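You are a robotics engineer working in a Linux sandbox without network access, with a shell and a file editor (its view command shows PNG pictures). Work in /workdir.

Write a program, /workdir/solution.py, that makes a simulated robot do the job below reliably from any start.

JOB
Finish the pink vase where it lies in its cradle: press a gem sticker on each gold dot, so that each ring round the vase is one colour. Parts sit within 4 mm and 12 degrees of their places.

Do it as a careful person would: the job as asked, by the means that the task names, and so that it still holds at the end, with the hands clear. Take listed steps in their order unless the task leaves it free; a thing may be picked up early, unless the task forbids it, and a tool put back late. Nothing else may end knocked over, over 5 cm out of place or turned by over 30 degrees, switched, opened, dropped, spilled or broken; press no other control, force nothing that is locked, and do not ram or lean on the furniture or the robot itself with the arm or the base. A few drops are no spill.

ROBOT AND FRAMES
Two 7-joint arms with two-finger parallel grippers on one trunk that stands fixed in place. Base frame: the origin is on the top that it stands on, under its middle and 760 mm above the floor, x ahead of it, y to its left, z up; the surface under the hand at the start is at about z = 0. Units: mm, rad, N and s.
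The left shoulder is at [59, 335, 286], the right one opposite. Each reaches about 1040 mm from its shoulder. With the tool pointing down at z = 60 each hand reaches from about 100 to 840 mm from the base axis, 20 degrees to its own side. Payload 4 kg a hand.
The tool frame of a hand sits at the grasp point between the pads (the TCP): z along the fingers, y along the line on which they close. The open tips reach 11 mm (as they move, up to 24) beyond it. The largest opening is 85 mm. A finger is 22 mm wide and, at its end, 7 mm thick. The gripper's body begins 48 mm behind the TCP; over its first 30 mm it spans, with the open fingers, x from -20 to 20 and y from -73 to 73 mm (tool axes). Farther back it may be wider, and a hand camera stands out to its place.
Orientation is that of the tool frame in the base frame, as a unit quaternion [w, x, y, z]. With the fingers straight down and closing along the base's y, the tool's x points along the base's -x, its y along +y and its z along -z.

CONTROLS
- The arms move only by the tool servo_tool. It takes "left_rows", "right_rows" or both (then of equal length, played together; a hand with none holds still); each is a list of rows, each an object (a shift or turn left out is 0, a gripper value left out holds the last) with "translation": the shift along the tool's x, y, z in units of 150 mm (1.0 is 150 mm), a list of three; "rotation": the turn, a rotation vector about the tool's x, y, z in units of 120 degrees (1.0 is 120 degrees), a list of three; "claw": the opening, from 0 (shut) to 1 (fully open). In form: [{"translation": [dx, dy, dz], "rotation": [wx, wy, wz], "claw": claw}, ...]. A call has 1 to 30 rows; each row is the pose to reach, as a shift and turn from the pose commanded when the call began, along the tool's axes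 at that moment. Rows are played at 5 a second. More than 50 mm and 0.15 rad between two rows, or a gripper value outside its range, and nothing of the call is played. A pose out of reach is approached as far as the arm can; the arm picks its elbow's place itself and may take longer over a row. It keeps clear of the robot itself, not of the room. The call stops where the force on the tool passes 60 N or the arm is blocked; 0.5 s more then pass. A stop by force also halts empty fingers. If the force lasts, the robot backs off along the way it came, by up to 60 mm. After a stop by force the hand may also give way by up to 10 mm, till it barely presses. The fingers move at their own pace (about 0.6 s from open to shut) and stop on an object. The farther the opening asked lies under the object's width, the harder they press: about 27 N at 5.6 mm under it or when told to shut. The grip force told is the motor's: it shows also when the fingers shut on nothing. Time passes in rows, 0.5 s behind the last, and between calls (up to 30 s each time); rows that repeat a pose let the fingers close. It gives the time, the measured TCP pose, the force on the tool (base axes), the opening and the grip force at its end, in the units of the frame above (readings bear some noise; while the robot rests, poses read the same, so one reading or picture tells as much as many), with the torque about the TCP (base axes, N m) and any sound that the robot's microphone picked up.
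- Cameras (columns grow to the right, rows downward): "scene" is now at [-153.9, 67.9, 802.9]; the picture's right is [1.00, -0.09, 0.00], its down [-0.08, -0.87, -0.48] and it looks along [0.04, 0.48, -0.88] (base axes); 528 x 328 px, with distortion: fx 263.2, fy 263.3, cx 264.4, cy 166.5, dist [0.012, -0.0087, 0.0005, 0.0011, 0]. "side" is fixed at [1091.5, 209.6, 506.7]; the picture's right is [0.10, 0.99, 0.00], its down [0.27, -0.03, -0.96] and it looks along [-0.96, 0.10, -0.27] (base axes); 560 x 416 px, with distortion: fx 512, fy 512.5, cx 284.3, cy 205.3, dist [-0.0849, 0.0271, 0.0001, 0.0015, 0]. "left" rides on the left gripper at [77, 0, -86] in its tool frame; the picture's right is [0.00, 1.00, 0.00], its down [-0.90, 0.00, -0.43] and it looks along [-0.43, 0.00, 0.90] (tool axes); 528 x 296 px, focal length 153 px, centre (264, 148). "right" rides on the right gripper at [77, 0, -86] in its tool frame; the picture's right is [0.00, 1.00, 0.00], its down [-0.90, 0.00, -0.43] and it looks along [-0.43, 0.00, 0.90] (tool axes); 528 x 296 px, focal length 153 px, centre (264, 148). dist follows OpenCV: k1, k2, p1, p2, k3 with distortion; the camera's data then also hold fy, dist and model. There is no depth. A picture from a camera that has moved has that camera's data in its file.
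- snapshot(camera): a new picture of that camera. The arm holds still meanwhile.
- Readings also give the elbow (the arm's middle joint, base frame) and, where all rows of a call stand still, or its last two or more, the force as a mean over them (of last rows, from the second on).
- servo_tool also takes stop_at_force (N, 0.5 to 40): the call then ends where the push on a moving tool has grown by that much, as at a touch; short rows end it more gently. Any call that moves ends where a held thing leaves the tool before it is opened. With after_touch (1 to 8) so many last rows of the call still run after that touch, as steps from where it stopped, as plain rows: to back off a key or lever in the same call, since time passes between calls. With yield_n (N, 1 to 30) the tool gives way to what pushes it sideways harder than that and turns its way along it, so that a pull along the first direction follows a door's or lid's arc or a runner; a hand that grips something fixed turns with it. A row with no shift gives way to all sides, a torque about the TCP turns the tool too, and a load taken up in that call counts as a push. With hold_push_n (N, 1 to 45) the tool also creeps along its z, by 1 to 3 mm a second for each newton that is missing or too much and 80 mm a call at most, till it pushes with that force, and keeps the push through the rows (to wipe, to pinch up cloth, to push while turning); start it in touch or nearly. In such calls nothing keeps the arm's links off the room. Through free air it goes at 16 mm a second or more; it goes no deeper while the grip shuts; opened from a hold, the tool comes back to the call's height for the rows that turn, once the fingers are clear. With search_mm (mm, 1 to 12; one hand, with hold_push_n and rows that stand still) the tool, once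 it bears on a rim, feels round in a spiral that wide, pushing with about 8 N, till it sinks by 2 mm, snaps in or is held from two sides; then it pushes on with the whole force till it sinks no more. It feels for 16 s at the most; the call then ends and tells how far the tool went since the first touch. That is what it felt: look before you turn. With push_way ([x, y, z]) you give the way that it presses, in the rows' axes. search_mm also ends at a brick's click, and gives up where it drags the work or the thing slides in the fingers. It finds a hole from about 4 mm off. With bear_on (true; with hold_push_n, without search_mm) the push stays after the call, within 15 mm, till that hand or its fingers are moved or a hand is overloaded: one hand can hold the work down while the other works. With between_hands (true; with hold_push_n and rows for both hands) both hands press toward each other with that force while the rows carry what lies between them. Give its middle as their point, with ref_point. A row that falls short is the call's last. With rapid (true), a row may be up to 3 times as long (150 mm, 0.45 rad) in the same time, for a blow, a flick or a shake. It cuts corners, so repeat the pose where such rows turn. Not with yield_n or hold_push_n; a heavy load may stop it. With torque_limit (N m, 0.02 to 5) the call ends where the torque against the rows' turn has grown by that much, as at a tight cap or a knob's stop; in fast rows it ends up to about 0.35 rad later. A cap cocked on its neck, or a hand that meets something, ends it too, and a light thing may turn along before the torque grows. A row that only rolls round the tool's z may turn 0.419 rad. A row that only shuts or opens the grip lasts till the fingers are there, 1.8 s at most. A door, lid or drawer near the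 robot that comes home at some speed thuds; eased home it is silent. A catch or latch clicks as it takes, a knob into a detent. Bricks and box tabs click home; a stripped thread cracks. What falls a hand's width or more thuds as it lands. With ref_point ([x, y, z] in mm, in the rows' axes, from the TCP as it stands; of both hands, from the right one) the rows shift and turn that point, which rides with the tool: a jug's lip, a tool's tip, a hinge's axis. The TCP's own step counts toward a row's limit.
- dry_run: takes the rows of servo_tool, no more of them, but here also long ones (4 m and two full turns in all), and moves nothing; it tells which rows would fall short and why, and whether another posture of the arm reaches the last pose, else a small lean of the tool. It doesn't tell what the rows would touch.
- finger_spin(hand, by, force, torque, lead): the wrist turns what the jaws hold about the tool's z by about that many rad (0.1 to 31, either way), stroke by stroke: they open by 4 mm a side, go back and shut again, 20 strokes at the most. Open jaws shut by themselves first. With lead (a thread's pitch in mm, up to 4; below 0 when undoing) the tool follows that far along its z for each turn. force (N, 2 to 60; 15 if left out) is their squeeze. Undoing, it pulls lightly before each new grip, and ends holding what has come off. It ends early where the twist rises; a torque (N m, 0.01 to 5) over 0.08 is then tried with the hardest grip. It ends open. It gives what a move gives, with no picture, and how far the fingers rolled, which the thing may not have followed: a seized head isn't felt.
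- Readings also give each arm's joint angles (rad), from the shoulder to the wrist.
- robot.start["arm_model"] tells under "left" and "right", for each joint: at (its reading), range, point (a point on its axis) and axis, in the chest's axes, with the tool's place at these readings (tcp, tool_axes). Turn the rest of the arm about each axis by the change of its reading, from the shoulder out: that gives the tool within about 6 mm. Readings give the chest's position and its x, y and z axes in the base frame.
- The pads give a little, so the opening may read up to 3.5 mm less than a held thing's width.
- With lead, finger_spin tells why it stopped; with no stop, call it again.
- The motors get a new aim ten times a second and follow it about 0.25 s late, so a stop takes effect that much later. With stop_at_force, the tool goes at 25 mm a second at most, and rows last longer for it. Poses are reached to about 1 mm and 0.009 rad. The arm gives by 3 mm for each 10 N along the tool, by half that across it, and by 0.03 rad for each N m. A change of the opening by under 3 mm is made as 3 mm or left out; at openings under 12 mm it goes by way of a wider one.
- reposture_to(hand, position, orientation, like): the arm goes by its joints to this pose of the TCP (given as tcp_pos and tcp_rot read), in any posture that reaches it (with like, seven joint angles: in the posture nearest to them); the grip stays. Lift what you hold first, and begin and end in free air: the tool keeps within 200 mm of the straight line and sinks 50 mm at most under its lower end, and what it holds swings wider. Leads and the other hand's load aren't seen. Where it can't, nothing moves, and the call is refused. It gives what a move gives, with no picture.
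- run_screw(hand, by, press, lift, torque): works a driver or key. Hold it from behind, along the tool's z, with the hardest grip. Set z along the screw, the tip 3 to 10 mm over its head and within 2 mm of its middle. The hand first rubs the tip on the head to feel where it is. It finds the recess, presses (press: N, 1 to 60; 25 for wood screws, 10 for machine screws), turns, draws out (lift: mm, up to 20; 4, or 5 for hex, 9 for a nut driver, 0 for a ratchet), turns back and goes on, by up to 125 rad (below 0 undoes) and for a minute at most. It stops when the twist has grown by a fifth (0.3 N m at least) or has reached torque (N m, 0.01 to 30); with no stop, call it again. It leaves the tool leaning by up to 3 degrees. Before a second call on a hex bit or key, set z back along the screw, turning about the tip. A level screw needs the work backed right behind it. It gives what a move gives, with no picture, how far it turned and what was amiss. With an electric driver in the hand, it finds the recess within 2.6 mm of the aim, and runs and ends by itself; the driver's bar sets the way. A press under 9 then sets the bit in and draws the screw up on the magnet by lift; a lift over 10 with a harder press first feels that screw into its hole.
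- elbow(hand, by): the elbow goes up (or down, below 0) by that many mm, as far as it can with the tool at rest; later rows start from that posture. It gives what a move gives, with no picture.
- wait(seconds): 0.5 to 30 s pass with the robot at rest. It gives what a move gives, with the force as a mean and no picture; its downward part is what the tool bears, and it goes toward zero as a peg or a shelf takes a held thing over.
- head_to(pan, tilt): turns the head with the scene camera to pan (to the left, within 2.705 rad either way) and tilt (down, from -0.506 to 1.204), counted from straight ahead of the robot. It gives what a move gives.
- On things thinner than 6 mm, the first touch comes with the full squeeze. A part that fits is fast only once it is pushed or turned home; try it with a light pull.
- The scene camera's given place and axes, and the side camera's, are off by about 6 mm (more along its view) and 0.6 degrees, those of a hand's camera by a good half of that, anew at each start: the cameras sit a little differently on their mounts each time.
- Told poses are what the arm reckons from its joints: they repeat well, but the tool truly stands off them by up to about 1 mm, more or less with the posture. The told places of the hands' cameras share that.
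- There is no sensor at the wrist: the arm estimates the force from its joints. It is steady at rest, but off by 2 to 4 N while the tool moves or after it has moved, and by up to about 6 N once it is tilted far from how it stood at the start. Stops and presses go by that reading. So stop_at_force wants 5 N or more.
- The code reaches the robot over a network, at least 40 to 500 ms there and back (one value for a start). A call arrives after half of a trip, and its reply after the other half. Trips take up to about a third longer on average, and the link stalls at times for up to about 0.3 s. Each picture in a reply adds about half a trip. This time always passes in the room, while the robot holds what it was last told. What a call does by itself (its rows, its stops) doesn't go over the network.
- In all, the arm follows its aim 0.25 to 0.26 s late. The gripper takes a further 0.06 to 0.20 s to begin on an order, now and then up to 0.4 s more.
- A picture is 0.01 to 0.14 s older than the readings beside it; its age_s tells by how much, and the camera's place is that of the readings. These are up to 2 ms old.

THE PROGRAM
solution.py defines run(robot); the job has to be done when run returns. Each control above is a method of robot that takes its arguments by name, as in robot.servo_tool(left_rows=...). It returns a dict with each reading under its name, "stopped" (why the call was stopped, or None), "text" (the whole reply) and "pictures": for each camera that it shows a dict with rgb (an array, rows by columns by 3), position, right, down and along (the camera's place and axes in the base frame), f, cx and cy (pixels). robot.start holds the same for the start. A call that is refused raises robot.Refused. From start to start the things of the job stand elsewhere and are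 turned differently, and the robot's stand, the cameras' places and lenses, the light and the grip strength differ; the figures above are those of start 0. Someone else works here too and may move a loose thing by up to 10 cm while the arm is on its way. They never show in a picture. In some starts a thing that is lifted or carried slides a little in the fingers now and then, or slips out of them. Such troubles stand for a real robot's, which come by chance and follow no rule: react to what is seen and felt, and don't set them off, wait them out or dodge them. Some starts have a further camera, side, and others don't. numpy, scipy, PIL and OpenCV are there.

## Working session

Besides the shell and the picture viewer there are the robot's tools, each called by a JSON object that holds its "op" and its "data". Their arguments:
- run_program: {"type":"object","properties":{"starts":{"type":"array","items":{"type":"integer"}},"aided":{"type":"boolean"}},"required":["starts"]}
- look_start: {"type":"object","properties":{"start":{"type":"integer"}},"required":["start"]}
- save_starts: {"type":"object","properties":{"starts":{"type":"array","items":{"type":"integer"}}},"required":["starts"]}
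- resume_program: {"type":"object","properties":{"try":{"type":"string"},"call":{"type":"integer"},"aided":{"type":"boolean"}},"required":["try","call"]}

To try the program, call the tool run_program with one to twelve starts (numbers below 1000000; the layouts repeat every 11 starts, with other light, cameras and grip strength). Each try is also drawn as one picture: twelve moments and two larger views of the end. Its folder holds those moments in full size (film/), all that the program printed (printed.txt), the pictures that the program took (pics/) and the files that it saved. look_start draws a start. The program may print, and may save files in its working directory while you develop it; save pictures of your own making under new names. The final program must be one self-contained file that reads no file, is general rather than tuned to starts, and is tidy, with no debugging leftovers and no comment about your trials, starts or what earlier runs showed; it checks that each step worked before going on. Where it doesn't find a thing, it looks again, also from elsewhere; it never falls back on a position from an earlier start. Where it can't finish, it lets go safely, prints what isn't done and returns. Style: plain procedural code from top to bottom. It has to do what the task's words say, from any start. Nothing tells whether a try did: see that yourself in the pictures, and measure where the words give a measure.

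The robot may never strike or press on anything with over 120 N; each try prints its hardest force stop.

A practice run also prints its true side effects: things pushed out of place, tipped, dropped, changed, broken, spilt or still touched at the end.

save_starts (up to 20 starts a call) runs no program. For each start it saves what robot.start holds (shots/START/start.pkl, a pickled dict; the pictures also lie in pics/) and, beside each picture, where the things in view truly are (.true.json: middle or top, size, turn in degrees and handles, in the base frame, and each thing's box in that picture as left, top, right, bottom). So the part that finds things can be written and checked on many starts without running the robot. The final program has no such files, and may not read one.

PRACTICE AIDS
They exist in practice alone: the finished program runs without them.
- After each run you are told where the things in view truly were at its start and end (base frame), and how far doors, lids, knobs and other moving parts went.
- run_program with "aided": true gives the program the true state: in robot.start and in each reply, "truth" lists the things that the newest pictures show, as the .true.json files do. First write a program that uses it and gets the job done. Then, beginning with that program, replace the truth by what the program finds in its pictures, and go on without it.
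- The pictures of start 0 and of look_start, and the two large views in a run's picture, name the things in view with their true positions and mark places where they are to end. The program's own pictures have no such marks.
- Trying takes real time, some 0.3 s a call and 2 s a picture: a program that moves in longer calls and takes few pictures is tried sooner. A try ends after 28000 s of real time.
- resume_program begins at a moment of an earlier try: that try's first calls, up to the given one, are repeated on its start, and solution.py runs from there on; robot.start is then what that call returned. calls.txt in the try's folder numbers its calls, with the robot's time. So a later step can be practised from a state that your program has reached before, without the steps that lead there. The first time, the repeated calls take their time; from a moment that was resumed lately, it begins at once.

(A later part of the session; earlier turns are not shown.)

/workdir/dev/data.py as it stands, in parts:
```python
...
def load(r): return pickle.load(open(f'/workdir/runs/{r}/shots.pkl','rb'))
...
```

```bash
cd /workdir; sed -n 660,1000p dev/prog.py
```

```text
    steps = []
    for rims, gap in ((CROWN, 1.2), (CROWN + BASE, 0.9)):
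        edge = outline(view, foot, normal, rims) + moved
        steps.append(sample(view, edge - CIRCLE * gap) - sample(view, edge + CIRCLE * gap))
    return edge_worth(*steps).mean(1)


def fit_gem(views, foot, normal, reach):
    """The gem whose outline best fits the views near `foot`: its place, colour and the score of the fit.

    Glare may whiten most of a coloured gem, so a few vivid facets decide its colour.
    """
    shifts = grid(normal, reach, 0.5).reshape(-1, 3)
    scores = np.mean([outline_score(view, foot, normal, shifts) for view in views], axis=0)
    foot = foot + np.average(shifts, 0, np.exp(20 * scores / max(scores.max(), 0.1)))
    facets = np.vstack([sample(view, project(view, circles(foot, normal, FACETS))) for view in views])
    vivid = is_vivid(facets)
    return SimpleNamespace(foot=foot, colour=hue(facets[vivid] if vivid.mean() > 0.02 else facets), score=scores.max())


def is_white(colour):
    return not colour.any()


def least_score(colour):
    """A coloured gem shows a far clearer outline than a white one."""
    return 0.55 if is_white(colour) else 1.8


def ring_round(view, foot):
    """The log colours of the level surface round a gem."""
    return sample(view, project(view, circles(foot, UP, [(0, 17)])))


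def clutter(rings):
    """How many edges there are on some rings round a place: the corners and patterns of other things have many."""
    steps = rings - np.roll(rings, 1, axis=1)
    return edge_worth(steps, steps).mean()


def roundness(view, places):
    """For a level grid of places a millimetre apart: how much a gem's rim shows round each."""
    flat = cv2.GaussianBlur(sample(view, project(view, places + UP * 4)), (0, 0), 0.7)
    total = 0
    for way in CIRCLE[::2]:
        inner, outer, far = (np.roll(flat, -np.round(way * radius).astype(int), (1, 0)) for radius in (8.3, 11.9, 15.5))
        total += (edge_worth(inner - outer, inner - outer) - edge_worth(far - outer, far - outer)) / 16
    return total


def gems_in(views, spot):
    """The gems that lie round a spot, at its height; each is the surer the better its ground suits that height."""
    places = spot + grid(UP, 130, 1)
    score = np.mean([roundness(view, places) for view in views], axis=0)
    peaks = (score == cv2.dilate(score, np.ones((17, 17)))) & (score > 0.15)
    gems = []
    for place in places[peaks]:
        showing = [view for view in views if np.isfinite(ring_round(view, place)).all()]
        if len(showing) >= 2:
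            gem = fit_gem(showing, place, UP, 3.5)
            rings = np.array([ring_round(view, gem.foot) for view in showing])
            edges, on_tile = clutter(rings), np.nanmedian(rings) > PALE
            gem.sureness = gem.score - edges + 0.3 * (on_tile == (spot[2] > 0))
            most_edges = min(0.35, 0.42 * gem.score) if is_white(gem.colour) else gem.score - 1.6
            if gem.score > least_score(gem.colour) and edges < most_edges:
                gems.append(gem)
    return gems


def tiles_in(view):
    """The middles of groups of small vivid spots on a pale ground, the largest groups first."""
    ground = np.log(cv2.medianBlur(np.exp(view.logs).clip(1, 255).astype(np.uint8), 15).astype(np.float32))
    red, blue = red_and_blue(view.logs - ground)
    vivid = (np.hypot(red, blue) > 0.3) & ((red < -0.15) | (blue > 0.3))
    pale = (length(tint(ground)) < 0.3) & (ground.mean(-1) > PALE)
    spots = [patch_on_level(view, patch, TILE_TOP + 7) for patch in patches(vivid & pale & ~grown(is_pink(smooth(view)), 0), 3)]
    spots = np.array([middle for middle, area in spots if 80 < area < 600]).reshape(-1, 3)
    return [spots[group] for group in sorted(gather(spots, 110), key=len, reverse=True)]


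def survey_spot(arm, spot):
    """The loose gems round a spot, on a tile or on the table."""
    out = outward(arm, spot)
    spot = across(spot, UP)
    views = [look_at(arm, spot, out, 150, yaw=50, back=20),
             look_at(arm, spot, out, 165, back=20),
             look_at(arm, spot, out, 150, yaw=-50, back=20)]
    found = gems_in(views, spot + UP * TILE_TOP) + gems_in(views, spot)
    gems = []
    for gem in sorted(found, key=lambda gem: gem.sureness, reverse=True):
        if within_reach(arm, gem.foot) and all(length(gem.foot - other.foot) > 18 for other in gems):
            gems.append(gem)
            log(arm, 'gem', gem.foot, gem.colour, '%.2f %.2f' % (gem.score, gem.sureness))  # dev
    return gems


def enough_gems(gems, sites):
    return all(sum(same_colour(gem.colour, site.colour) for gem in gems)
               >= sum(same_colour(other.colour, site.colour) for other in sites) for site in sites)


def likely_spots(arm, vase, first, gems):
    """Where to look for gems: at some spots first, where the head sees any, by those found so far, by the vase."""
    yield from first
    for view in head_views(arm.robot):
        for spots in tiles_in(view):
            spots = spots[length(spots - vase.top) > 170]
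            if len(spots):
                yield (spots.min(0) + spots.max(0)) / 2
    yield from [gem.foot for gem in gems]
    side = np.cross(UP, vase.sites[0].axis)
    yield from (vase.top + side * 135, vase.top - side * 135)


def find_gems(arm, vase, first):
    """Looks for loose gems until there is one for each bare dot, or no place is left to look."""
    gems, seen = [], []
    for spot in likely_spots(arm, vase, first, gems):
        if within_reach(arm, spot) and all(length((spot - other)[:2]) > 60 for other in seen):
            seen.append(spot)
            log(arm, 'spot', spot)  # dev
            gems += [gem for gem in survey_spot(arm, spot) if all(length(gem.foot - other.foot) > 18 for other in gems)]
            if enough_gems(gems, vase.sites):
                break
    return sorted(gems, key=lambda gem: gem.sureness, reverse=True)


# ---------------------------------------------------------------- handling a gem

def hover_over_gem(arm, gem, least):
    """Brings the open fingers over a gem and measures it from there; returns the pose and lean to take it.

    A white gem shows too faintly in one view to be placed far from where the survey had it.
    """
    for _ in range(3):
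        out, lean = plan_grasp(arm, gem.foot, least)
        travel(arm, shifted(pose_over(gem.foot, UP, out, lean), UP * HOVER), OPEN)
        seen = fit_gem([look(arm)], gem.foot, UP, 1.5 if is_white(gem.colour) else 7)
        log(arm, 'hover', seen.foot - gem.foot, seen.colour, '%.2f' % seen.score, 'lean %.0f' % np.degrees(lean), 'true', off(seen.foot, UP, out))  # dev
        if seen.score < least_score(gem.colour) or not same_colour(seen.colour, gem.colour):
            break
        shift, gem.foot = length(seen.foot - gem.foot), seen.foot
        if shift < 5:
            return pose_over(gem.foot, UP, out, lean), lean
    raise Missing("a gem is not where it was seen")


def pick(arm, gem, site):
    """Takes a gem by its rim; returns the lean at which the hand holds it."""
    least = least_lean(arm, site.dot, site.normal, site.axis)
    if least is None:
        raise Trouble("a dot lies out of the hand's reach")
    for _ in range(3):
        pose, lean = hover_over_gem(arm, gem, least)
        arm.taken_at = pose
        height = push_down(arm, pose, UP, 3.0, 1.0, 4.0)
        if height < 3:
            settle(arm, pose, UP, height + STAND_OUT)
            if grip_rim(arm):
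                move(arm, shifted(pose, UP * 25), step=10)
                return lean
        move(arm, shifted(pose, UP * HOVER), step=10)
    raise Missing("a gem could not be taken")


def let_go(arm):
    """Draws the hand back and frees it; a gem that it still holds goes back to where it was taken."""
    with suppress(Slipped):
        place, axes = arm.aim
        approach(arm, unfolded(arm, (place + unit(UP - axes[:, 2]) * 25, axes)))
        if holds_gem(arm):
            pose = arm.taken_at
            travel(arm, shifted(pose, UP * HOVER))
            settle(arm, pose, UP, push_down(arm, pose, UP, 7.0, 1.0, 4.0) + 0.5)
            set_fingers(arm, OPEN)
    approach(arm, unfolded(arm, raised(arm.aim, SAFE_HEIGHT)))


def hover_over_dot(arm, site, lean):
    """Carries the gem over its dot; returns the dot's place, and how far along the vase the gem sits off in the hand."""
    travel(arm, shifted(pose_over(site.dot, site.normal, site.axis, lean), site.normal * HOVER))
    if not holds_gem(arm):
        raise Slipped("the gem is no longer in the fingers")
    view = look(arm)
    dots = on_plane(view, dot_pixels(view), site.dot, site.normal)
    near = dots[length(dots - site.dot) < 5]
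    held = fit_gem([view], site.dot + site.normal * (HOVER - STAND_OUT), site.normal, 5)
    log(arm, 'dot', *[d - site.dot for d in near], 'held %.1f %.2f' % ((held.foot - site.dot) @ site.axis, held.score))  # dev
    if not len(near):
        raise Missing("a dot is not where it was seen")
    return near[0], (held.foot - site.dot) @ site.axis


def press_and_open(arm, pose, normal, height):
    """Presses the gem on in a light grip and opens while still sinking, so that the fingers do not peel it off."""
    light = reading(arm, "width") - LIGHT_SQUEEZE
    sinking = [shifted(pose, normal * (height - depth)) for depth in (-0.5, 0, 0.5, 1, 1.5, 2, 2.5, 3, 3)]
    try:
        move(arm, shifted(pose, normal * (height + 1.8)))
        move(arm, shifted(pose, normal * (height + 1.0)), light, rest=3)
        play(arm, sinking, [light] * 5 + [OPEN] * 4)
    except Slipped:
        set_fingers(arm, OPEN)


def take_again(arm, dot, site, lean, height):
    """Takes the gem that lies between the open fingers off the vase.

    The fingers follow it only to the camera's side: behind them they would reach the next gem.
    """
    for lower in (0, 0.8, 1.6):
        miss = (fit_gem([look(arm)], dot, site.normal, 7).foot - dot) @ site.axis
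        pose = pose_over(dot + site.axis * max(miss, 0), site.normal, site.axis, lean)
        settle(arm, pose, site.normal, height - lower)
        if grip_rim(arm):
            move(arm, shifted(pose, site.normal * (height + 8)), step=2)
            return
    raise Slipped("the gem could not be taken again")


def stick(arm, site, lean):
    """Sticks the held gem on its dot, and takes it off again until it holds there.

    A gem that has not stuck slides down against the lower finger when the fingers open.
    """
    normal, side = site.normal, np.cross(site.normal, site.axis)
    for attempt in range(8):
        dot, offset = hover_over_dot(arm, site, lean)
        pose = pose_over(dot - site.axis * offset * IN_HAND_TRUST, normal, site.axis, lean)
        height = push_down(arm, pose, normal, 7.0, 0.8, 4.0)
        press_and_open(arm, pose, normal, height)
        near = look(arm)
        slide = (fit_gem([near], dot, normal, 7).foot - measured_pose(arm)[0]) @ side
        log(arm, 'released h %.1f slide %.1f' % (height, slide), 'true', off(dot, normal, site.axis))  # dev
        if abs(slide) < 2.5:
            move(arm, shifted(pose, normal * 16), step=6)
            move(arm, shifted(pose, normal * HOVER), rest=2)
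            far = look(arm)
            gem = fit_gem([near, far], dot, normal, 6)
            log(arm, 'done %.1f %.1f %.2f' % ((gem.foot - dot) @ side, (gem.foot - dot) @ site.axis, fit_gem([far], gem.foot, normal, 1.5).score), 'true', off(dot, normal, site.axis))  # dev
            if fit_gem([far], gem.foot, normal, 1.5).score < least_score(site.colour):
                raise Slipped("the gem did not stay on the vase")
            if length(gem.foot - dot) < 3.0 + 0.1 * attempt:
                return
            move(arm, shifted(pose, normal * 16))
            settle(arm, pose, normal, 2.0)
        take_again(arm, dot, site, lean, np.clip(height + 0.2, 0, 1.6))
    raise Trouble("a gem does not stick")


# ---------------------------------------------------------------- the job

def fill_sites(arm, vase, gems):
    """Sets a gem on each bare dot for which there is one."""
    for site in vase.sites:
        for gem in [gem for gem in gems if same_colour(gem.colour, site.colour)]:
            log(arm, 'GEM', gem.foot, site.dot)  # dev
            gems = [other for other in gems if other is not gem]
            try:
                lean = pick(arm, gem, site)
            except Missing as trouble:
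                print(f"Left for later: {trouble}.")
                log(arm, 'TROUBLE', trouble)  # dev
                continue
            stick(arm, site, lean)
            break


def finish_vase(arm, vase):
    """Fills the bare dots and surveys the vase again until none is left; returns how many are still bare."""
    spots = []
    for _ in range(6):
        try:
            gems = find_gems(arm, vase, spots)
            spots = [gem.foot for gem in gems] + spots
            fill_sites(arm, vase, gems)
        except Trouble as trouble:
            print(f"Looking again: {trouble}.")
            log(arm, 'TROUBLE', trouble)  # dev
            spots.insert(0, measured_pose(arm)[0])
            let_go(arm)
        vase = survey_vase(arm, vase.top)
        if not vase.sites:
            break
    return len(vase.sites)


def run(robot):
    arms = [make_arm(robot, hand) for hand in ("left", "right")]
    try:
        bare = finish_vase(*find_vase(robot, arms))
        print(f"Not done: {bare} gold dots are still bare." if bare else "Done: each gold dot has its gem.")
    except (Trouble, robot.Refused) as trouble:
        print(f"Not done: the vase is unfinished, because {trouble}.")
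        for arm in arms:
            with suppress(Trouble, robot.Refused):
                let_go(arm)
    pickle.dump(SHOTS, open('shots.pkl', 'wb'))  # dev


SHOTS, LOG, FILE = [], [], []  # dev
def log(arm, *words):  # dev
    np.set_printoptions(precision=2, suppress=True, linewidth=200)  # dev
    if not FILE: FILE.append(open('log.txt', 'w'))  # dev
    print('%.0f' % arm.reply['clock'], '#%d' % (len(SHOTS) - 1), *words, file=FILE[0], flush=True)  # dev
def off(foot, normal, axis=None):  # dev
    T = [np.array(t['centre']) - normal * 5.35 - foot for t in SHOTS[-1]['truth'] or [] if t['name'] == 'gem sticker']  # dev
    if not T: return None  # dev
    d = min(T, key=length)  # dev
    return d if axis is None else np.array([d @ np.cross(normal, axis), d @ axis, d @ normal])  # dev
```

```bash
cd /workdir; awk '$1>=590' runs/032_start132/log.txt | grep -v "travel miss" | cut -c1-230 | head -70; ls runs/032_start132
```

```text
596 #51 push 7.0:7.0 0.0 -0.5 -1.5 -1.6 -1.6 -1.3 -1.3 -0.7 2.0 2.0 5.5 -1.8:0.6
602 #52 released h 0.6 slide -0.6 true [-0.03  0.64 -0.11]
605 #53 done -0.3 0.6 2.61 true [-0.03  0.64 -0.11]
605 #53 GEM [ 10.33 189.4    9.  ] [ 69.79 575.74 103.03]
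616 #54 hover [0.36 0.51 0.  ] [0.49 0.87] 2.83 lean 24 true [ 0.97  0.11 -0.35]
624 #54 push 3.0:3.1 -1.8 -0.6 0.2 0.7 6.5 -2.0:-0.6
630 #54 settle 0.9 0.7 0.7
632 #54 grip 20.0
638 #54 TEXT ['heard: thud', 'stopped in row 23 (left hand): the held thing left the tool; the commanded pose is now the measured one']
638 #54 TROUBLE the arm was stopped: stopped in row 23 (left hand): the held thing left the tool; the commanded pose is now the measured one
643 #54 POSTURE [ 0.33 -0.07 -0.14  1.84 -0.    1.93  0.03]
678 #62 POSTURE [-2.29 -0.44 -0.43  1.89 -0.18  1.65  1.27]
682 #62 rough [ 85.89 500.11 106.23] [0. 1. 0.]
682 #62 fine [ 86.07 500.11  64.2 ] [0. 1. 0.] BA 1 [6] rms 0.02 [-0. -0.  0.] [ 0. -0. -0.] None sway 0.9
682 #62 site [ 69.69 575.58 102.72] [-0.4   0.    0.92] 42.0 [0.51 0.86]
682 #62 spot [152.3 280.7 164.7]
698 #65 gem [126.54 366.21   0.  ] [0.54 0.84] 2.76 2.10
698 #65 GEM [126.54 366.21   0.  ] [ 69.69 575.58 102.72]
705 #65 TEXT ['stops so far: 1', "stopped in row 3 (left hand): the arm was blocked (arm near the robot's body); the commanded pose is now the measured one"]
705 #65 TROUBLE the arm was stopped: stopped in row 3 (left hand): the arm was blocked (arm near the robot's body); the commanded pose is now the measured one
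706 #65 TEXT ['stops so far: 1']
707 #65 TEXT ['stops so far: 1']
711 #65 TEXT ['stops so far: 1']
711 #65 POSTURE [ 0.14 -0.23 -0.26  1.9  -0.01  1.89  0.99]
717 #65 TEXT ['stops so far: 1']
720 #65 TEXT ['stops so far: 1']
722 #66 TEXT ['stops so far: 1']
725 #67 TEXT ['stops so far: 1']
728 #68 TEXT ['stops so far: 1']
732 #69 TEXT ['stops so far: 1']
735 #70 TEXT ['stops so far: 1']
738 #71 TEXT ['stops so far: 1']
741 #72 TEXT ['stops so far: 1']
745 #73 TEXT ['stops so far: 1']
745 #73 POSTURE [-2.01 -0.39 -0.31  1.89 -0.12  1.63  1.1 ]
750 #73 rough [ 87.06 500.02 106.2 ] [-0.  1.  0.]
750 #73 fine [ 86.33 500.02  64.31] [-0.01  1.    0.  ] BA 1 [6] rms 0.02 [-0. -0. -0.] [ 0. -0. -0.] None sway 0.5
750 #73 site [ 69.63 575.62 103.27] [-0.37 -0.    0.93] 42.0 [0.51 0.86]
750 #73 spot [133.9 290.3 160.3]
756 #73 TEXT ["left hand out of reach, approached as far as the arm can: row 30 (row 30: the arm would meet the robot's body; short by 4.0 mm and 0.07 rad)", 'stops so far: 1']
762 #73 TEXT ["left hand out of reach, approached as far as the arm can: row 4 (row 4: the arm would meet the robot's body; short by 22.0 mm and 0.0 rad)", 'stops so far: 1']
762 #73 POSTURE [-0.27  1.32 -2.27  2.25  0.34  1.79 -2.4 ]
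774 #73 TEXT ["left hand out of reach, approached as far as the arm can: row 14 (row 14: the arm would meet the robot's body; short by 18.0 mm and 0.052 rad)", 'stops so far: 1']
775 #73 TEXT ['stops so far: 1']
777 #74 TEXT ["left hand out of reach, approached as far as the arm can: row 2 (row 2: the arm would meet the robot's body; short by 2.0 mm and 0.087 rad)", 'stops so far: 1']
780 #74 TEXT ["left hand out of reach, approached as far as the arm can: row 3 (row 3: the arm would meet the robot's body; short by 10.0 mm and 0.0 rad)", 'stops so far: 1']
780 #74 POSTURE [-0.31 -0.01 -0.79  2.28  0.01  1.38 -0.79]
786 #74 TEXT ["left hand out of reach, approached as far as the arm can: row 14 (row 14: the arm would meet the robot's body; short by 18.0 mm and 0.035 rad)", 'stops so far: 1']
788 #74 TEXT ['stops so far: 1']
790 #75 TEXT ["left hand out of reach, approached as far as the arm can: row 2 (row 2: the arm would meet the robot's body; short by 1.0 mm and 0.052 rad)", 'stops so far: 1']
792 #75 TEXT ["left hand out of reach, approached as far as the arm can: row 3 (row 3: the arm would meet the robot's body; short by 6.0 mm and 0.0 rad)", 'stops so far: 1']
792 #75 POSTURE [-0.26 -0.09 -0.67  2.29 -0.02  1.38  0.17]
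798 #75 TEXT ["left hand out of reach, approached as far as the arm can: row 14 (row 14: the arm would meet the robot's body; short by 18.0 mm and 0.052 rad)", 'stops so far: 1']
800 #75 TEXT ['stops so far: 1']
800 #76 gem [125.15 370.44   0.  ] [0.54 0.84] 2.61 2.27
800 #76 GEM [125.15 370.44   0.  ] [ 69.63 575.62 103.27]
811 #76 TEXT ['stops so far: 2, the hardest at 60 N', 'stopped in row 24 (left hand): the force on the tool passed its limit at 60 N (the readings are from after the stop); the commanded pose is now the measured one']
811 #76 TROUBLE the arm was stopped: stopped in row 24 (left hand): the force on the tool passed its limit at 60 N (the readings are from after the stop); the commanded pose is now the measured one
812 #76 TEXT ['stops so far: 2, the hardest at 60 N']
814 #76 TEXT ['stops so far: 2, the hardest at 60 N']
817 #76 TEXT ['stops so far: 2, the hardest at 60 N']
817 #76 POSTURE [-0.05 -0.09  0.46  1.9   0.01  1.97 -0.05]
822 #76 TEXT ['stops so far: 2, the hardest at 60 N']
825 #76 TEXT ['stops so far: 2, the hardest at 60 N']
827 #77 TEXT ['stops so far: 2, the hardest at 60 N']
830 #78 TEXT ['stops so far: 2, the hardest at 60 N']
833 #79 TEXT ['stops so far: 2, the hardest at 60 N']
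837 #80 TEXT ['stops so far: 2, the hardest at 60 N']
840 #81 TEXT ['stops so far: 2, the hardest at 60 N']
843 #82 TEXT ['stops so far: 2, the hardest at 60 N']
calls.txt
film
film.png
log.txt
pics
printed.txt
shots.pkl
solution.py
```

```bash
cd /workdir; awk '$1>=330' runs/032_start135/log.txt | grep -v "travel miss" | cut -c1-200 | head -110
```

```text
334 #31 push 7.0:7.0 0.2 0.1 0.2 0.0 0.0 0.0 0.1 2.3 2.4 8.1 -1.0:1.1
340 #32 released h 1.1 slide 0.1 true [0.76 1.46 0.62]
343 #33 done 0.4 0.7 1.45 true [0.76 1.46 0.62]
343 #33 GEM [ 41.52 774.02   9.  ] [101.46 528.17 102.55]
348 #34 hover [-0.63 -0.31  0.  ] [-0.88 -0.47] 2.84 lean 20 true [-0.13  0.29 -0.35]
356 #34 push 3.0:2.9 0.1 -0.3 -0.1 1.5 4.4 -2.0:-0.5
361 #34 settle 1.0 1.3 -0.3
363 #34 grip 19.6
369 #35 dot [-0.23 -0.38  0.1 ] held 2.7 2.78
373 #35 push 7.0:7.1 -0.1 8.0 5.4:8.5
374 #35 TEXT ['stopped in row 2 (left hand): the held thing left the tool; the commanded pose is now the measured one']
376 #36 released h 8.5 slide -5.2 true [-19.48 -10.83  -3.3 ]
382 #37 settle 1.6 -2.6 0.6
384 #37 grip 0.0
390 #38 settle 0.8 -0.2 -0.0
391 #38 TEXT ['stopped in row 4 (left hand): the held thing left the tool; the commanded pose is now the measured one']
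391 #38 grip 0.0
395 #39 settle 0.0 0.0 0.1
397 #39 grip 0.0
399 #39 TROUBLE the gem could not be taken again
404 #39 POSTURE [-0.26  0.12  0.94  1.67  0.13  1.87 -0.43]
436 #47 POSTURE [-1.97 -0.38 -0.29  1.89 -0.11  1.61  1.08]
440 #47 rough [ 83.18 506.93 106.  ] [-0.  1.  0.]
440 #47 fine [ 83.35 506.93  64.67] [0. 1. 0.] BA 7 [6, 6, 6, 6, 5, 5, 6] rms 0.05 [ 0. -0.  0.] [0. 0. 0.] None sway 0.3
440 #47 site [101.4  503.71 102.67] [ 0.43 -0.    0.9 ] 42.1 [-0.81 -0.58]
440 #47 site [101.46 527.18 102.56] [ 0.43 -0.    0.9 ] 42.0 [-0.85 -0.53]
440 #47 site [ 69.25 527.3  104.29] [-0.34  0.    0.94] 42.1 [-0.85 -0.53]
440 #47 site [ 69.19 550.8  104.09] [-0.34  0.    0.94] 41.9 [-0.79  0.62]
440 #47 site [101.58 550.75 102.42] [ 0.43 -0.    0.9 ] 41.9 [-0.79  0.62]
440 #47 site [ 69.25 574.34 104.22] [-0.34  0.    0.94] 42.0 [0.53 0.85]
440 #47 site [101.46 574.43 102.76] [ 0.43 -0.    0.9 ] 42.1 [0.52 0.85]
440 #47 spot [111.2 529.4 127.5]
451 #50 spot [126.28 709.55   9.  ]
471 #53 gem [ 32.89 724.1    9.  ] [0.49 0.87] 2.91 3.04
471 #53 gem [ 87.04 766.23   9.  ] [-0.86 -0.51] 2.87 3.00
471 #53 spot [ 41.52 774.02   9.  ]
489 #56 gem [ 32.85 723.82   9.  ] [0.47 0.88] 2.82 3.01
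489 #56 gem [ 87.14 766.32   9.  ] [-0.87 -0.5 ] 2.87 3.00
489 #56 spot [  9.87 160.25   9.  ]
517 #59 gem [ 47.65 188.55   9.  ] [-0.78  0.62] 2.83 2.96
517 #59 gem [  9.86 160.23   9.  ] [0.5  0.87] 2.90 2.95
517 #59 gem [ 40.03 120.3    9.  ] [-0.79  0.61] 2.76 2.91
517 #59 spot [ 84.77 216.91   9.  ]
535 #62 gem [  9.48 160.01   9.  ] [0.49 0.87] 2.87 3.00
535 #62 gem [ 47.3  188.49   9.  ] [-0.81  0.59] 2.78 2.86
535 #62 spot [ 77.38 148.66   9.  ]
551 #65 gem [  9.81 159.89   9.  ] [0.48 0.88] 2.88 2.99
551 #65 gem [ 47.48 188.46   9.  ] [-0.79  0.61] 2.84 2.93
551 #65 gem [ 39.93 120.2    9.  ] [-0.8  0.6] 2.82 2.88
551 #65 spot [216.15 768.68  16.  ]
575 #68 gem [ 87.37 766.28   9.  ] [-0.86 -0.51] 2.87 2.93
575 #68 spot [-51.65 507.26 106.67]
610 #71 spot [218.35 506.61 106.67]
633 #74 GEM [ 87.04 766.23   9.  ] [101.4  503.71 102.67]
649 #75 hover [0.25 0.03 0.  ] [-0.87 -0.49] 2.82 lean 20 true [ 0.28 -0.28 -0.35]
657 #75 push 3.0:2.8 0.0 0.1 0.4 0.4 4.8 -2.0:-0.4
662 #75 settle 1.1 0.7 -0.3
664 #75 grip 20.0
670 #76 dot [-0.07 -0.5   0.03] held -1.1 2.92
684 #76 push 7.0:7.1 -0.7 -0.5 -0.5 -0.8 -1.1 -1.5 -0.0 0.6 2.9 3.0 6.3 -1.8:0.5
690 #77 released h 0.5 slide -1.3 true [ 0.34  2.79 -0.76]
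694 #78 done -0.3 1.9 2.82 true [ 0.34  2.79 -0.76]
694 #78 GEM [ 47.65 188.55   9.  ] [ 69.19 550.8  104.09]
704 #79 hover [-0.41  0.27  0.  ] [-0.78  0.63] 2.61 lean 26 true [-0.7   0.47 -0.35]
711 #79 push 3.0:3.2 -0.1 -0.2 -0.4 2.2 6.6 -2.0:-0.6
713 #79 settle 0.9 0.9 -0.3
714 #79 grip 20.0
726 #80 dot [-1.71  0.64 -0.62] held 0.1 2.81
741 #80 push 7.0:7.5 -0.8 -0.4 -0.5 0.3 -0.2 0.1 -0.3 -0.4 1.9 3.5 7.1 -1.8:0.2
746 #81 released h 0.2 slide 0.2 true [-0.15 -0.44 -0.59]
750 #82 done -0.1 0.2 2.59 true [-0.15 -0.44 -0.59]
750 #82 GEM [ 40.03 120.3    9.  ] [101.58 550.75 102.42]
761 #83 hover [-0.33 -0.1   0.  ] [-0.78  0.62] 2.60 lean 20 true [-0.08  0.35 -0.35]
769 #83 push 3.0:3.0 -0.8 -0.6 -0.3 2.2 6.4 -2.0:-0.3
771 #83 settle 1.2 1.8 0.3
773 #83 grip 20.0
785 #84 dot [-1.35  1.03  0.65] held 0.4 2.74
799 #84 push 7.0:6.8 0.5 0.5 0.5 0.0 0.5 -0.4 -1.2 0.4 2.8 5.6 -1.0:1.1
805 #85 released h 1.1 slide 0.2 true [ 0.54 -0.78 -0.14]
808 #86 done 0.2 -0.5 2.69 true [ 0.54 -0.78 -0.14]
808 #86 GEM [ 32.89 724.1    9.  ] [ 69.25 574.34 104.22]
812 #87 hover [ 0.09 -0.19  0.  ] [0.5  0.87] 2.79 lean 20 true [-0.03  0.09 -0.35]
820 #87 push 3.0:3.3 -0.2 0.2 0.0 1.6 5.3 -2.0:-0.4
825 #87 settle 1.1 1.3 -0.7
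827 #87 grip 19.6
832 #88 dot [-2.07  0.83 -0.75] held -1.5 2.77
846 #88 push 7.0:6.5 0.2 0.1 0.1 -0.6 -0.1 0.3 0.4 0.4 1.9 3.8 6.4 -1.8:-0.3
852 #89 released h -0.3 slide -0.2 true [ 0.52  0.83 -0.35]
856 #90 done -0.0 1.7 2.52 true [ 0.52  0.83 -0.35]
856 #90 GEM [  9.86 160.23   9.  ] [101.46 574.43 102.76]
870 #91 hover [0.32 0.13 0.  ] [0.5  0.87] 2.79 lean 22 true [ 0.31  0.26 -0.35]
878 #91 push 3.0:2.9 0.1 0.3 0.1 3.1 3.7 6.9 -3.0:-0.6
880 #91 settle 0.9 0.9 -0.3
882 #91 grip 20.0
896 #92 dot [-1.47  0.67  0.69] held -0.3 2.78
912 #92 push 7.0:6.9 -1.1 -0.8 -0.5 -0.8 -0.9 -0.4 0.0 0.0 0.1 2.6 2.9 6.6 -2.6:-0.5
917 #93 released h -0.5 slide -0.4 true [-0.3  -0.1  -1.28]
920 #94 done -0.3 0.8 2.59 true [-0.3  -0.1  -1.28]
924 #94 POSTURE [-0.65  0.25  0.59  1.52  0.13  1.91 -0.38]
956 #102 POSTURE [-2.19 -0.4  -0.4   1.88 -0.15  1.62  1.19]
960 #102 rough [ 84.28 510.16 106.67] [-0.01  1.    0.  ]
960 #102 fine [ 83.48 510.15  64.11] [-0.01  1.    0.  ] BA 2 [5, 6] rms 0.04 [-0. -0. -0.] [ 0. -0. -0.] None sway 0.5
960 #102 site [ 99.55 527.8  102.78] [0.39 0.01 0.92] 42.0 [-0.86 -0.52]
960 #102 site [ 67.26 527.83 102.93] [-0.38 -0.01  0.92] 42.0 [-0.86 -0.5 ]
960 #102 spot [ 32.89 724.1    9.  ]
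970 #105 spot [ 87.04 766.23   9.  ]
986 #108 spot [ 47.65 188.55   9.  ]
1013 #111 spot [ 40.03 120.3    9.  ]
1032 #114 spot [111.2 529.4 127.5]
1054 #117 spot [126.28 709.55   9.  ]
```

```bash
cd /workdir/dev; cat sh.py; python sh.py ../runs/032_start135 3 1 - 33 34 35 36 37 38; grep -n "" ../runs/032_start135/calls.txt | awk -F'[ :]' 'NR>215 && NR<275' | cut -c1-200 | head -5
```

```text
import pickle,sys,cv2,numpy as np
# usage: sh.py RUN ncols scale crop(x0,y0,x1,y1|-) idx...
S=pickle.load(open(sys.argv[1]+'/shots.pkl','rb')); nc=int(sys.argv[2]); sc=float(sys.argv[3])
cr=None if sys.argv[4]=='-' else [int(v) for v in sys.argv[4].split(',')]
sel=[]
for a in sys.argv[5:]:
    sel+= [int(a)%len(S)] if a.lstrip('-').isdigit() else [i for i,s in enumerate(S) if s['tag']==a]
ims=[]
for i in sel:
    im=np.ascontiguousarray(S[i]['pic']['rgb'][...,::-1])
    if cr: im=im[cr[1]:cr[3],cr[0]:cr[2]]
    im=cv2.resize(im,None,fx=sc,fy=sc,interpolation=cv2.INTER_CUBIC); cv2.putText(im,f"{i} {S[i]['tag']}",(3,14),0,.5,(0,255,255),1); ims.append(im)
while len(ims)%nc: ims.append(ims[0]*0)
cv2.imwrite('/workdir/dev/z.png',np.vstack([np.hstack(ims[i:i+nc]) for i in range(0,len(ims),nc)]))
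216:216 359.6 s servo_tool
217:217 361.0 s servo_tool
218:218 362.7 s servo_tool
219:219 364.2 s servo_tool
220:220 368.7 s servo_tool
```

View /workdir/dev/z.png

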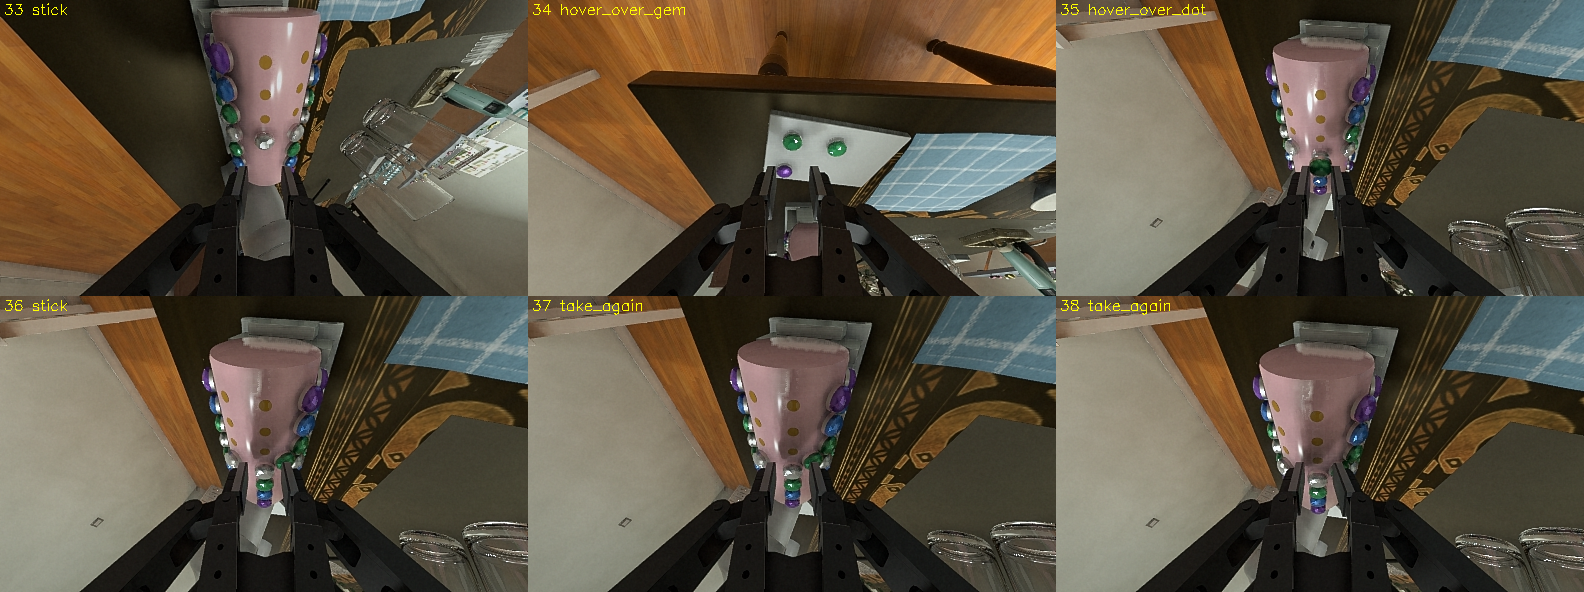

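```bash
cd /workdir; ls runs | awk -F_ '{print $1}' | uniq -c | tail -12; for d in runs/02[5-9]_* runs/03*; do [ -f $d/log.txt ] && grep -H "thud\|left the tool" $d/log.txt | grep TEXT | cut -c1-170; done
```

```text
      1 021
      6 022
      2 023
      2 024
      4 025
      2 026
      1 027
      1 028
     12 029
      7 030
     11 031
     11 032
runs/026_start10/log.txt:316 #33 TEXT ['heard: thud', 'stopped in row 11 (left hand): the held thing left the tool; the commanded pose is now the measured one']
runs/026_start8/log.txt:1290 #110 TEXT ['stopped in row 3 (right hand): the held thing left the tool; the commanded pose is now the measured one']
runs/026_start8/log.txt:1522 #132 TEXT ['stopped in row 3 (right hand): the held thing left the tool; the commanded pose is now the measured one']
runs/029_start105/log.txt:442 #30 TEXT ['stopped in row 2 (left hand): the held thing left the tool; the commanded pose is now the measured one']
runs/029_start108/log.txt:794 #49 TEXT ['stopped in row 2 (right hand): the held thing left the tool; the commanded pose is now the measured one']
runs/030_start106/log.txt:567 #36 TEXT ['stopped in row 2 (left hand): the held thing left the tool; the commanded pose is now the measured one']
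runs/030_start108/log.txt:515 #35 TEXT ['heard: thud']
runs/030_start114/log.txt:239 #20 TEXT ['stopped in row 2 (right hand): the held thing left the tool; the commanded pose is now the measured one']
runs/031_start123/log.txt:347 #33 TEXT ['heard: thud']
runs/032_start129/log.txt:634 #46 TEXT ['heard: thud', 'stopped in row 7 (right hand): the held thing left the tool; the commanded pose is now the measured one']
runs/032_start132/log.txt:638 #54 TEXT ['heard: thud', 'stopped in row 23 (left hand): the held thing left the tool; the commanded pose is now the measured one']
runs/032_start135/log.txt:374 #35 TEXT ['stopped in row 2 (left hand): the held thing left the tool; the commanded pose is now the measured one']
runs/032_start135/log.txt:391 #38 TEXT ['stopped in row 4 (left hand): the held thing left the tool; the commanded pose is now the measured one']
runs/032_start136/log.txt:313 #31 TEXT ['stopped in row 3 (right hand): the held thing left the tool; the commanded pose is now the measured one']
```

```bash
cd /workdir; awk '$1>=600' runs/032_start129/log.txt | grep -v "travel miss\|stops so far" | cut -c1-200 | head -60; cat runs/032_start129/printed.txt | tail -20
```

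```text
600 #44 released h 1.1 slide -0.6 true [-0.33  0.35 -0.16]
604 #45 done -0.0 -0.7 2.50 true [-0.33  0.35 -0.16]
604 #45 GEM [  54.46 -196.5     9.  ] [  -0.94 -552.5   103.  ]
615 #46 hover [ 0.24 -0.13  0.  ] [-0.69  0.72] 2.60 lean 28 true [-0.47 -0.07 -0.35]
626 #46 push 3.0:3.4 -0.1 0.3 0.9 0.6 3.3 6.7 -3.0:-0.4
628 #46 settle 1.1 1.1 0.3
630 #46 grip 19.7
634 #46 TEXT ['heard: thud', 'stopped in row 7 (right hand): the held thing left the tool; the commanded pose is now the measured one']
634 #46 TROUBLE the arm was stopped: stopped in row 7 (right hand): the held thing left the tool; the commanded pose is now the measured one
639 #46 POSTURE [ 0.56 -0.09 -0.64  1.81 -0.13  1.9  -0.16]
682 #54 POSTURE [-0.94 -0.46  0.46  1.91  0.2   1.65 -1.13]
687 #54 rough [  13.27 -498.6   106.24] [ 0.02 -1.   -0.  ]
687 #54 fine [  14.26 -498.59   64.05] [ 0.01 -1.    0.  ] BA 3 [6, 6, 6] rms 0.06 [-0. -0.  0.] [ 0. -0.  0.] None sway 0.3
687 #54 site [  -1.15 -552.48  102.81] [-0.38 -0.    0.92] 41.9 [-0.76  0.65]
687 #54 site [  -1.1  -576.2   102.87] [-0.38 -0.    0.92] 42.1 [0.56 0.83]
687 #54 site [  31.28 -576.11  102.8 ] [0.39 0.   0.92] 42.0 [0.55 0.83]
687 #54 spot [  57.4 -202.5  165.7]
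710 #57 gem [  98.86 -211.61    9.  ] [0.55 0.84] 2.84 2.95
710 #57 spot [   6.05 -753.33    9.  ]
736 #60 gem [ 100.97 -704.71    9.  ] [0.56 0.83] 2.40 2.47
736 #60 spot [ 101.44 -704.82    9.  ]
755 #63 gem [ 100.52 -704.66    9.  ] [0.55 0.83] 2.76 2.91
755 #63 spot [ 115.48 -164.44    9.  ]
786 #66 gem [  99.11 -212.17    9.  ] [0.55 0.84] 2.70 2.86
786 #66 spot [-157.9  -779.54   16.  ]
805 #66 TEXT ['right hand out of reach, approached as far as the arm can: row 27 (row 27: joint 1 at its end (1 is at the shoulder); short by 14.0 mm and 0.14 rad)']
808 #66 POSTURE [-2.65 -0.52 -1.08  1.84 -0.06  1.96  0.83]
830 #69 spot [ 149.25 -497.15  106.05]
861 #72 GEM [  98.86 -211.61    9.  ] [  -1.1  -576.2   102.87]
876 #73 hover [-0.01 -0.57  0.  ] [0.55 0.84] 2.48 lean 26 true [-0.08  0.21 -0.35]
887 #73 push 3.0:3.3 -0.2 -0.2 -0.4 1.8 3.5 6.9 -3.0:-0.5
889 #73 settle 1.0 1.0 0.1
891 #73 grip 20.0
903 #74 dot [0.03 0.64 0.02] held -1.0 2.62
919 #74 push 7.0:7.1 -0.1 -0.8 -0.9 0.3 -0.4 -0.7 0.4 1.7 3.0 6.0 -1.0:1.0
926 #75 released h 1.0 slide 0.0 true [0.18 0.41 0.11]
930 #76 done 0.1 0.6 2.59 true [0.18 0.41 0.11]
930 #76 GEM [ 100.97 -704.71    9.  ] [  31.28 -576.11  102.8 ]
935 #77 hover [-0.43  0.46  0.  ] [0.56 0.83] 2.81 lean 20 true [ 0.38  0.79 -0.35]
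946 #77 push 3.0:2.9 0.1 -0.5 -0.5 1.0 2.2 4.3 -3.0:-0.4
948 #77 settle 1.1 1.1 0.3
950 #77 grip 19.7
956 #78 dot [ 0.28  1.15 -0.12] held -0.1 2.63
972 #78 push 7.0:7.1 -0.7 -1.6 -0.9 -1.1 -1.0 -1.2 -0.8 1.3 3.6 5.7 -1.0:1.1
978 #79 released h 1.1 slide 0.0 true [0.2  0.06 0.5 ]
982 #80 done -0.1 -0.7 2.49 true [0.2  0.06 0.5 ]
986 #80 POSTURE [-1.26  0.13  0.01  1.61  0.26  1.85 -0.34]
1027 #88 POSTURE [-0.94 -0.47  0.46  1.91  0.2   1.65 -1.14]
1031 #88 rough [  13.23 -499.12  106.05] [ 0.01 -1.   -0.  ]
1031 #88 fine [  14.51 -499.11   63.88] [ 0.02 -1.    0.  ] BA 1 [6] rms 0.01 [-0.  0.  0.] [-0. -0. -0.] None sway 0.3
1031 #88 site [  -1.09 -552.39  102.36] [-0.4  -0.01  0.92] 42.0 [-0.75  0.66]
1031 #88 spot [  98.86 -211.61    9.  ]
1053 #91 spot [ 100.97 -704.71    9.  ]
1078 #94 spot [   6.05 -753.33    9.  ]
1096 #97 spot [  10.01 -181.      9.  ]
1130 #100 spot [  71.32 -149.29    9.  ]
1153 #103 spot [  42.17 -643.69   16.  ]
1180 #106 spot [ 149.47 -496.14  105.88]
1222 #109 POSTURE [-1.5  -0.3  -0.26  1.85 -0.07  1.66 -0.7 ]
1264 #117 POSTURE [-0.94 -0.47  0.46  1.91  0.2   1.65 -1.15]
Looking again: the arm was stopped: stopped in row 7 (right hand): the held thing left the tool; the commanded pose is now the measured one.
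Not done: 1 gold dots are still bare.
```

```bash
cd /workdir/dev; cat > t40.py <<'E'
import pickle,glob,sys,numpy as np
np.set_printoptions(precision=1,suppress=True,linewidth=220)
for d in sorted(glob.glob('../runs/03[012]_*')):
    try: S=pickle.load(open(d+'/shots.pkl','rb'))
    except Exception as e: continue
    zs=[]
    for s in S:
        if s['tag']=='hover_over_dot' and s['truth']:
            p,R=s['pose']
            T=[R.T@(np.array(t['centre'])-p) for t in s['truth'] if t['name']=='gem sticker']
            t=min(T,key=lambda v:np.linalg.norm(v-[9,0,21]))
            zs.append('%.0f/%.0f'%(t[0],t[2]))
    print(d[8:],' '.join(zs))
E
python t40.py; python - <<'E'
import pickle
S=pickle.load(open('/workdir/runs/032_start132/shots.pkl','rb'))
for t in S[65]['truth']:
    if t['name']!='gem sticker' or t['centre'][2]<30: print(t)
E
```

```text
030_start101 8/21 7/21 7/21
030_start104 7/21 7/22 8/21
030_start106 7/21 7/21 8/21
030_start107 8/21 7/21
030_start108 8/20 7/21 7/22
030_start113 8/24
030_start114 6/20 6/21 7/21
031_start115 8/20 6/22 8/21 7/21 7/20 8/21 7/21 7/21 7/20 8/20 7/22 8/21 8/20 8/20
031_start116 8/20 5/21 7/20 7/21 7/21 5/22 6/21 7/21 6/22 7/22 7/21 5/22 6/21 7/21
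031_start117 7/20 8/20 7/21 6/21 7/21 8/21 7/21 7/21 8/21 8/21 7/20 8/21 7/22
031_start118 6/21 6/22 8/21 9/21 9/20 5/21 6/21 7/21 8/21 6/22 9/20 6/21 6/21 8/20
031_start119 8/21 8/21 7/21 7/21 7/20 7/21 6/21 8/20 7/21 6/21 6/21 6/21
031_start120 6/21 8/20 5/21 6/21 8/20 9/21 7/21 7/22 7/21 7/21 7/21 8/22
031_start121 7/21 8/21 7/20 8/20 9/20 6/22 6/20 7/20 9/22 7/20 7/22 7/21
031_start122 7/20 8/21 7/21 7/21 6/20 8/20 7/21 8/20 8/21 9/20 8/19
031_start123 6/20 8/20 6/21 5/21 5/21 6/21 8/20
031_start124 6/20 7/21 6/21 7/20 7/21 7/21 6/22 6/22 7/22 6/21 9/21 6/20
031_start125 8/20 7/21 6/22 7/21 8/21 6/21 7/22 8/21 7/20 7/21 7/21 8/21 7/20
032_start126 7/21 7/21 7/20 7/20 7/21 7/21 6/20 7/22 8/21 6/21 5/21
032_start127 6/21 6/21 7/22 6/22 6/20 7/21 7/21 6/22 6/21 7/21 6/23
032_start128 6/22 5/21 6/21 6/21 6/22 6/21 5/21 5/23 6/21 6/21 7/21 6/23
032_start129 7/20 6/22 7/22 8/21 6/22 7/21 7/21 7/21 7/21 7/21
032_start130 7/21 8/20 7/21 7/21 6/22 7/21 7/21 7/20 6/21 7/20 8/21
032_start131 7/22 7/22 7/21 7/21 8/21 7/21 6/21 6/21 7/21 7/21 7/21 7/21
032_start132 7/20 7/21 7/21 7/20 7/20 6/20 6/22 6/21 6/21 7/21
032_start133 5/21 5/20 6/20 6/22 7/22 7/21 6/22 7/20 5/21 7/22 6/22 6/22 6/22 6/20
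032_start134 6/20 7/20 7/21 7/20 7/21 6/21 6/20 6/21 7/21 7/21 6/21
032_start135 6/21 8/20 7/21 7/21 7/21 7/24 7/21 7/21 6/22 6/21 7/20
032_start136 7/21 7/22 7/20 6/21 6/22 7/20 7/21 6/20 7/21 8/20 7/21
{'name': 'gem sticker', 'centre': [127.0, 367.0, 5.0], 'size': [20.0, 20.0, 11.0], 'yaw': 78.0, 'tilt': 0, 'foot_top_z': [0.0, 11.0]}
{'name': 'sticker tile', 'centre': [64.0, 187.0, 5.0], 'size': [100.0, 145.0, 9.0], 'yaw': -65.0, 'tilt': 0, 'foot_top_z': [0.0, 9.0]}
{'name': 'tripod leg', 'centre': [221.0, 141.0, 26.0], 'moves': 'turns', 'axis': [-0.79, -0.61, 0.0], 'pivot': [257.0, 94.0, 50.0], 'now': -0.0, 'shut_open': [0.0, 62.0]}
{'name': 'pink vase', 'centre': [85.0, 505.0, 60.0], 'size': [190.0, 101.0, 93.0], 'yaw': -90.0, 'tilt': 0, 'foot_top_z': [13.0, 106.0]}
{'name': 'table tripod', 'centre': [264.0, 84.0, 67.0], 'size': [34.0, 34.0, 58.0], 'yaw': 8.0, 'tilt': 0, 'foot_top_z': [38.0, 96.0]}
{'name': 'marbled cradle', 'centre': [85.0, 505.0, 22.0], 'size': [210.0, 100.0, 45.0], 'yaw': -90.0, 'tilt': 0, 'foot_top_z': [0.0, 45.0]}
```

```bash
cd /workdir/dev; python sh.py ../runs/032_start132 2 1.5 - 63 64 65 76; cp z.png z1.png; python sh.py ../runs/032_start129 2 1.5 - 55 56 57 96
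```

```text
(no output)
```

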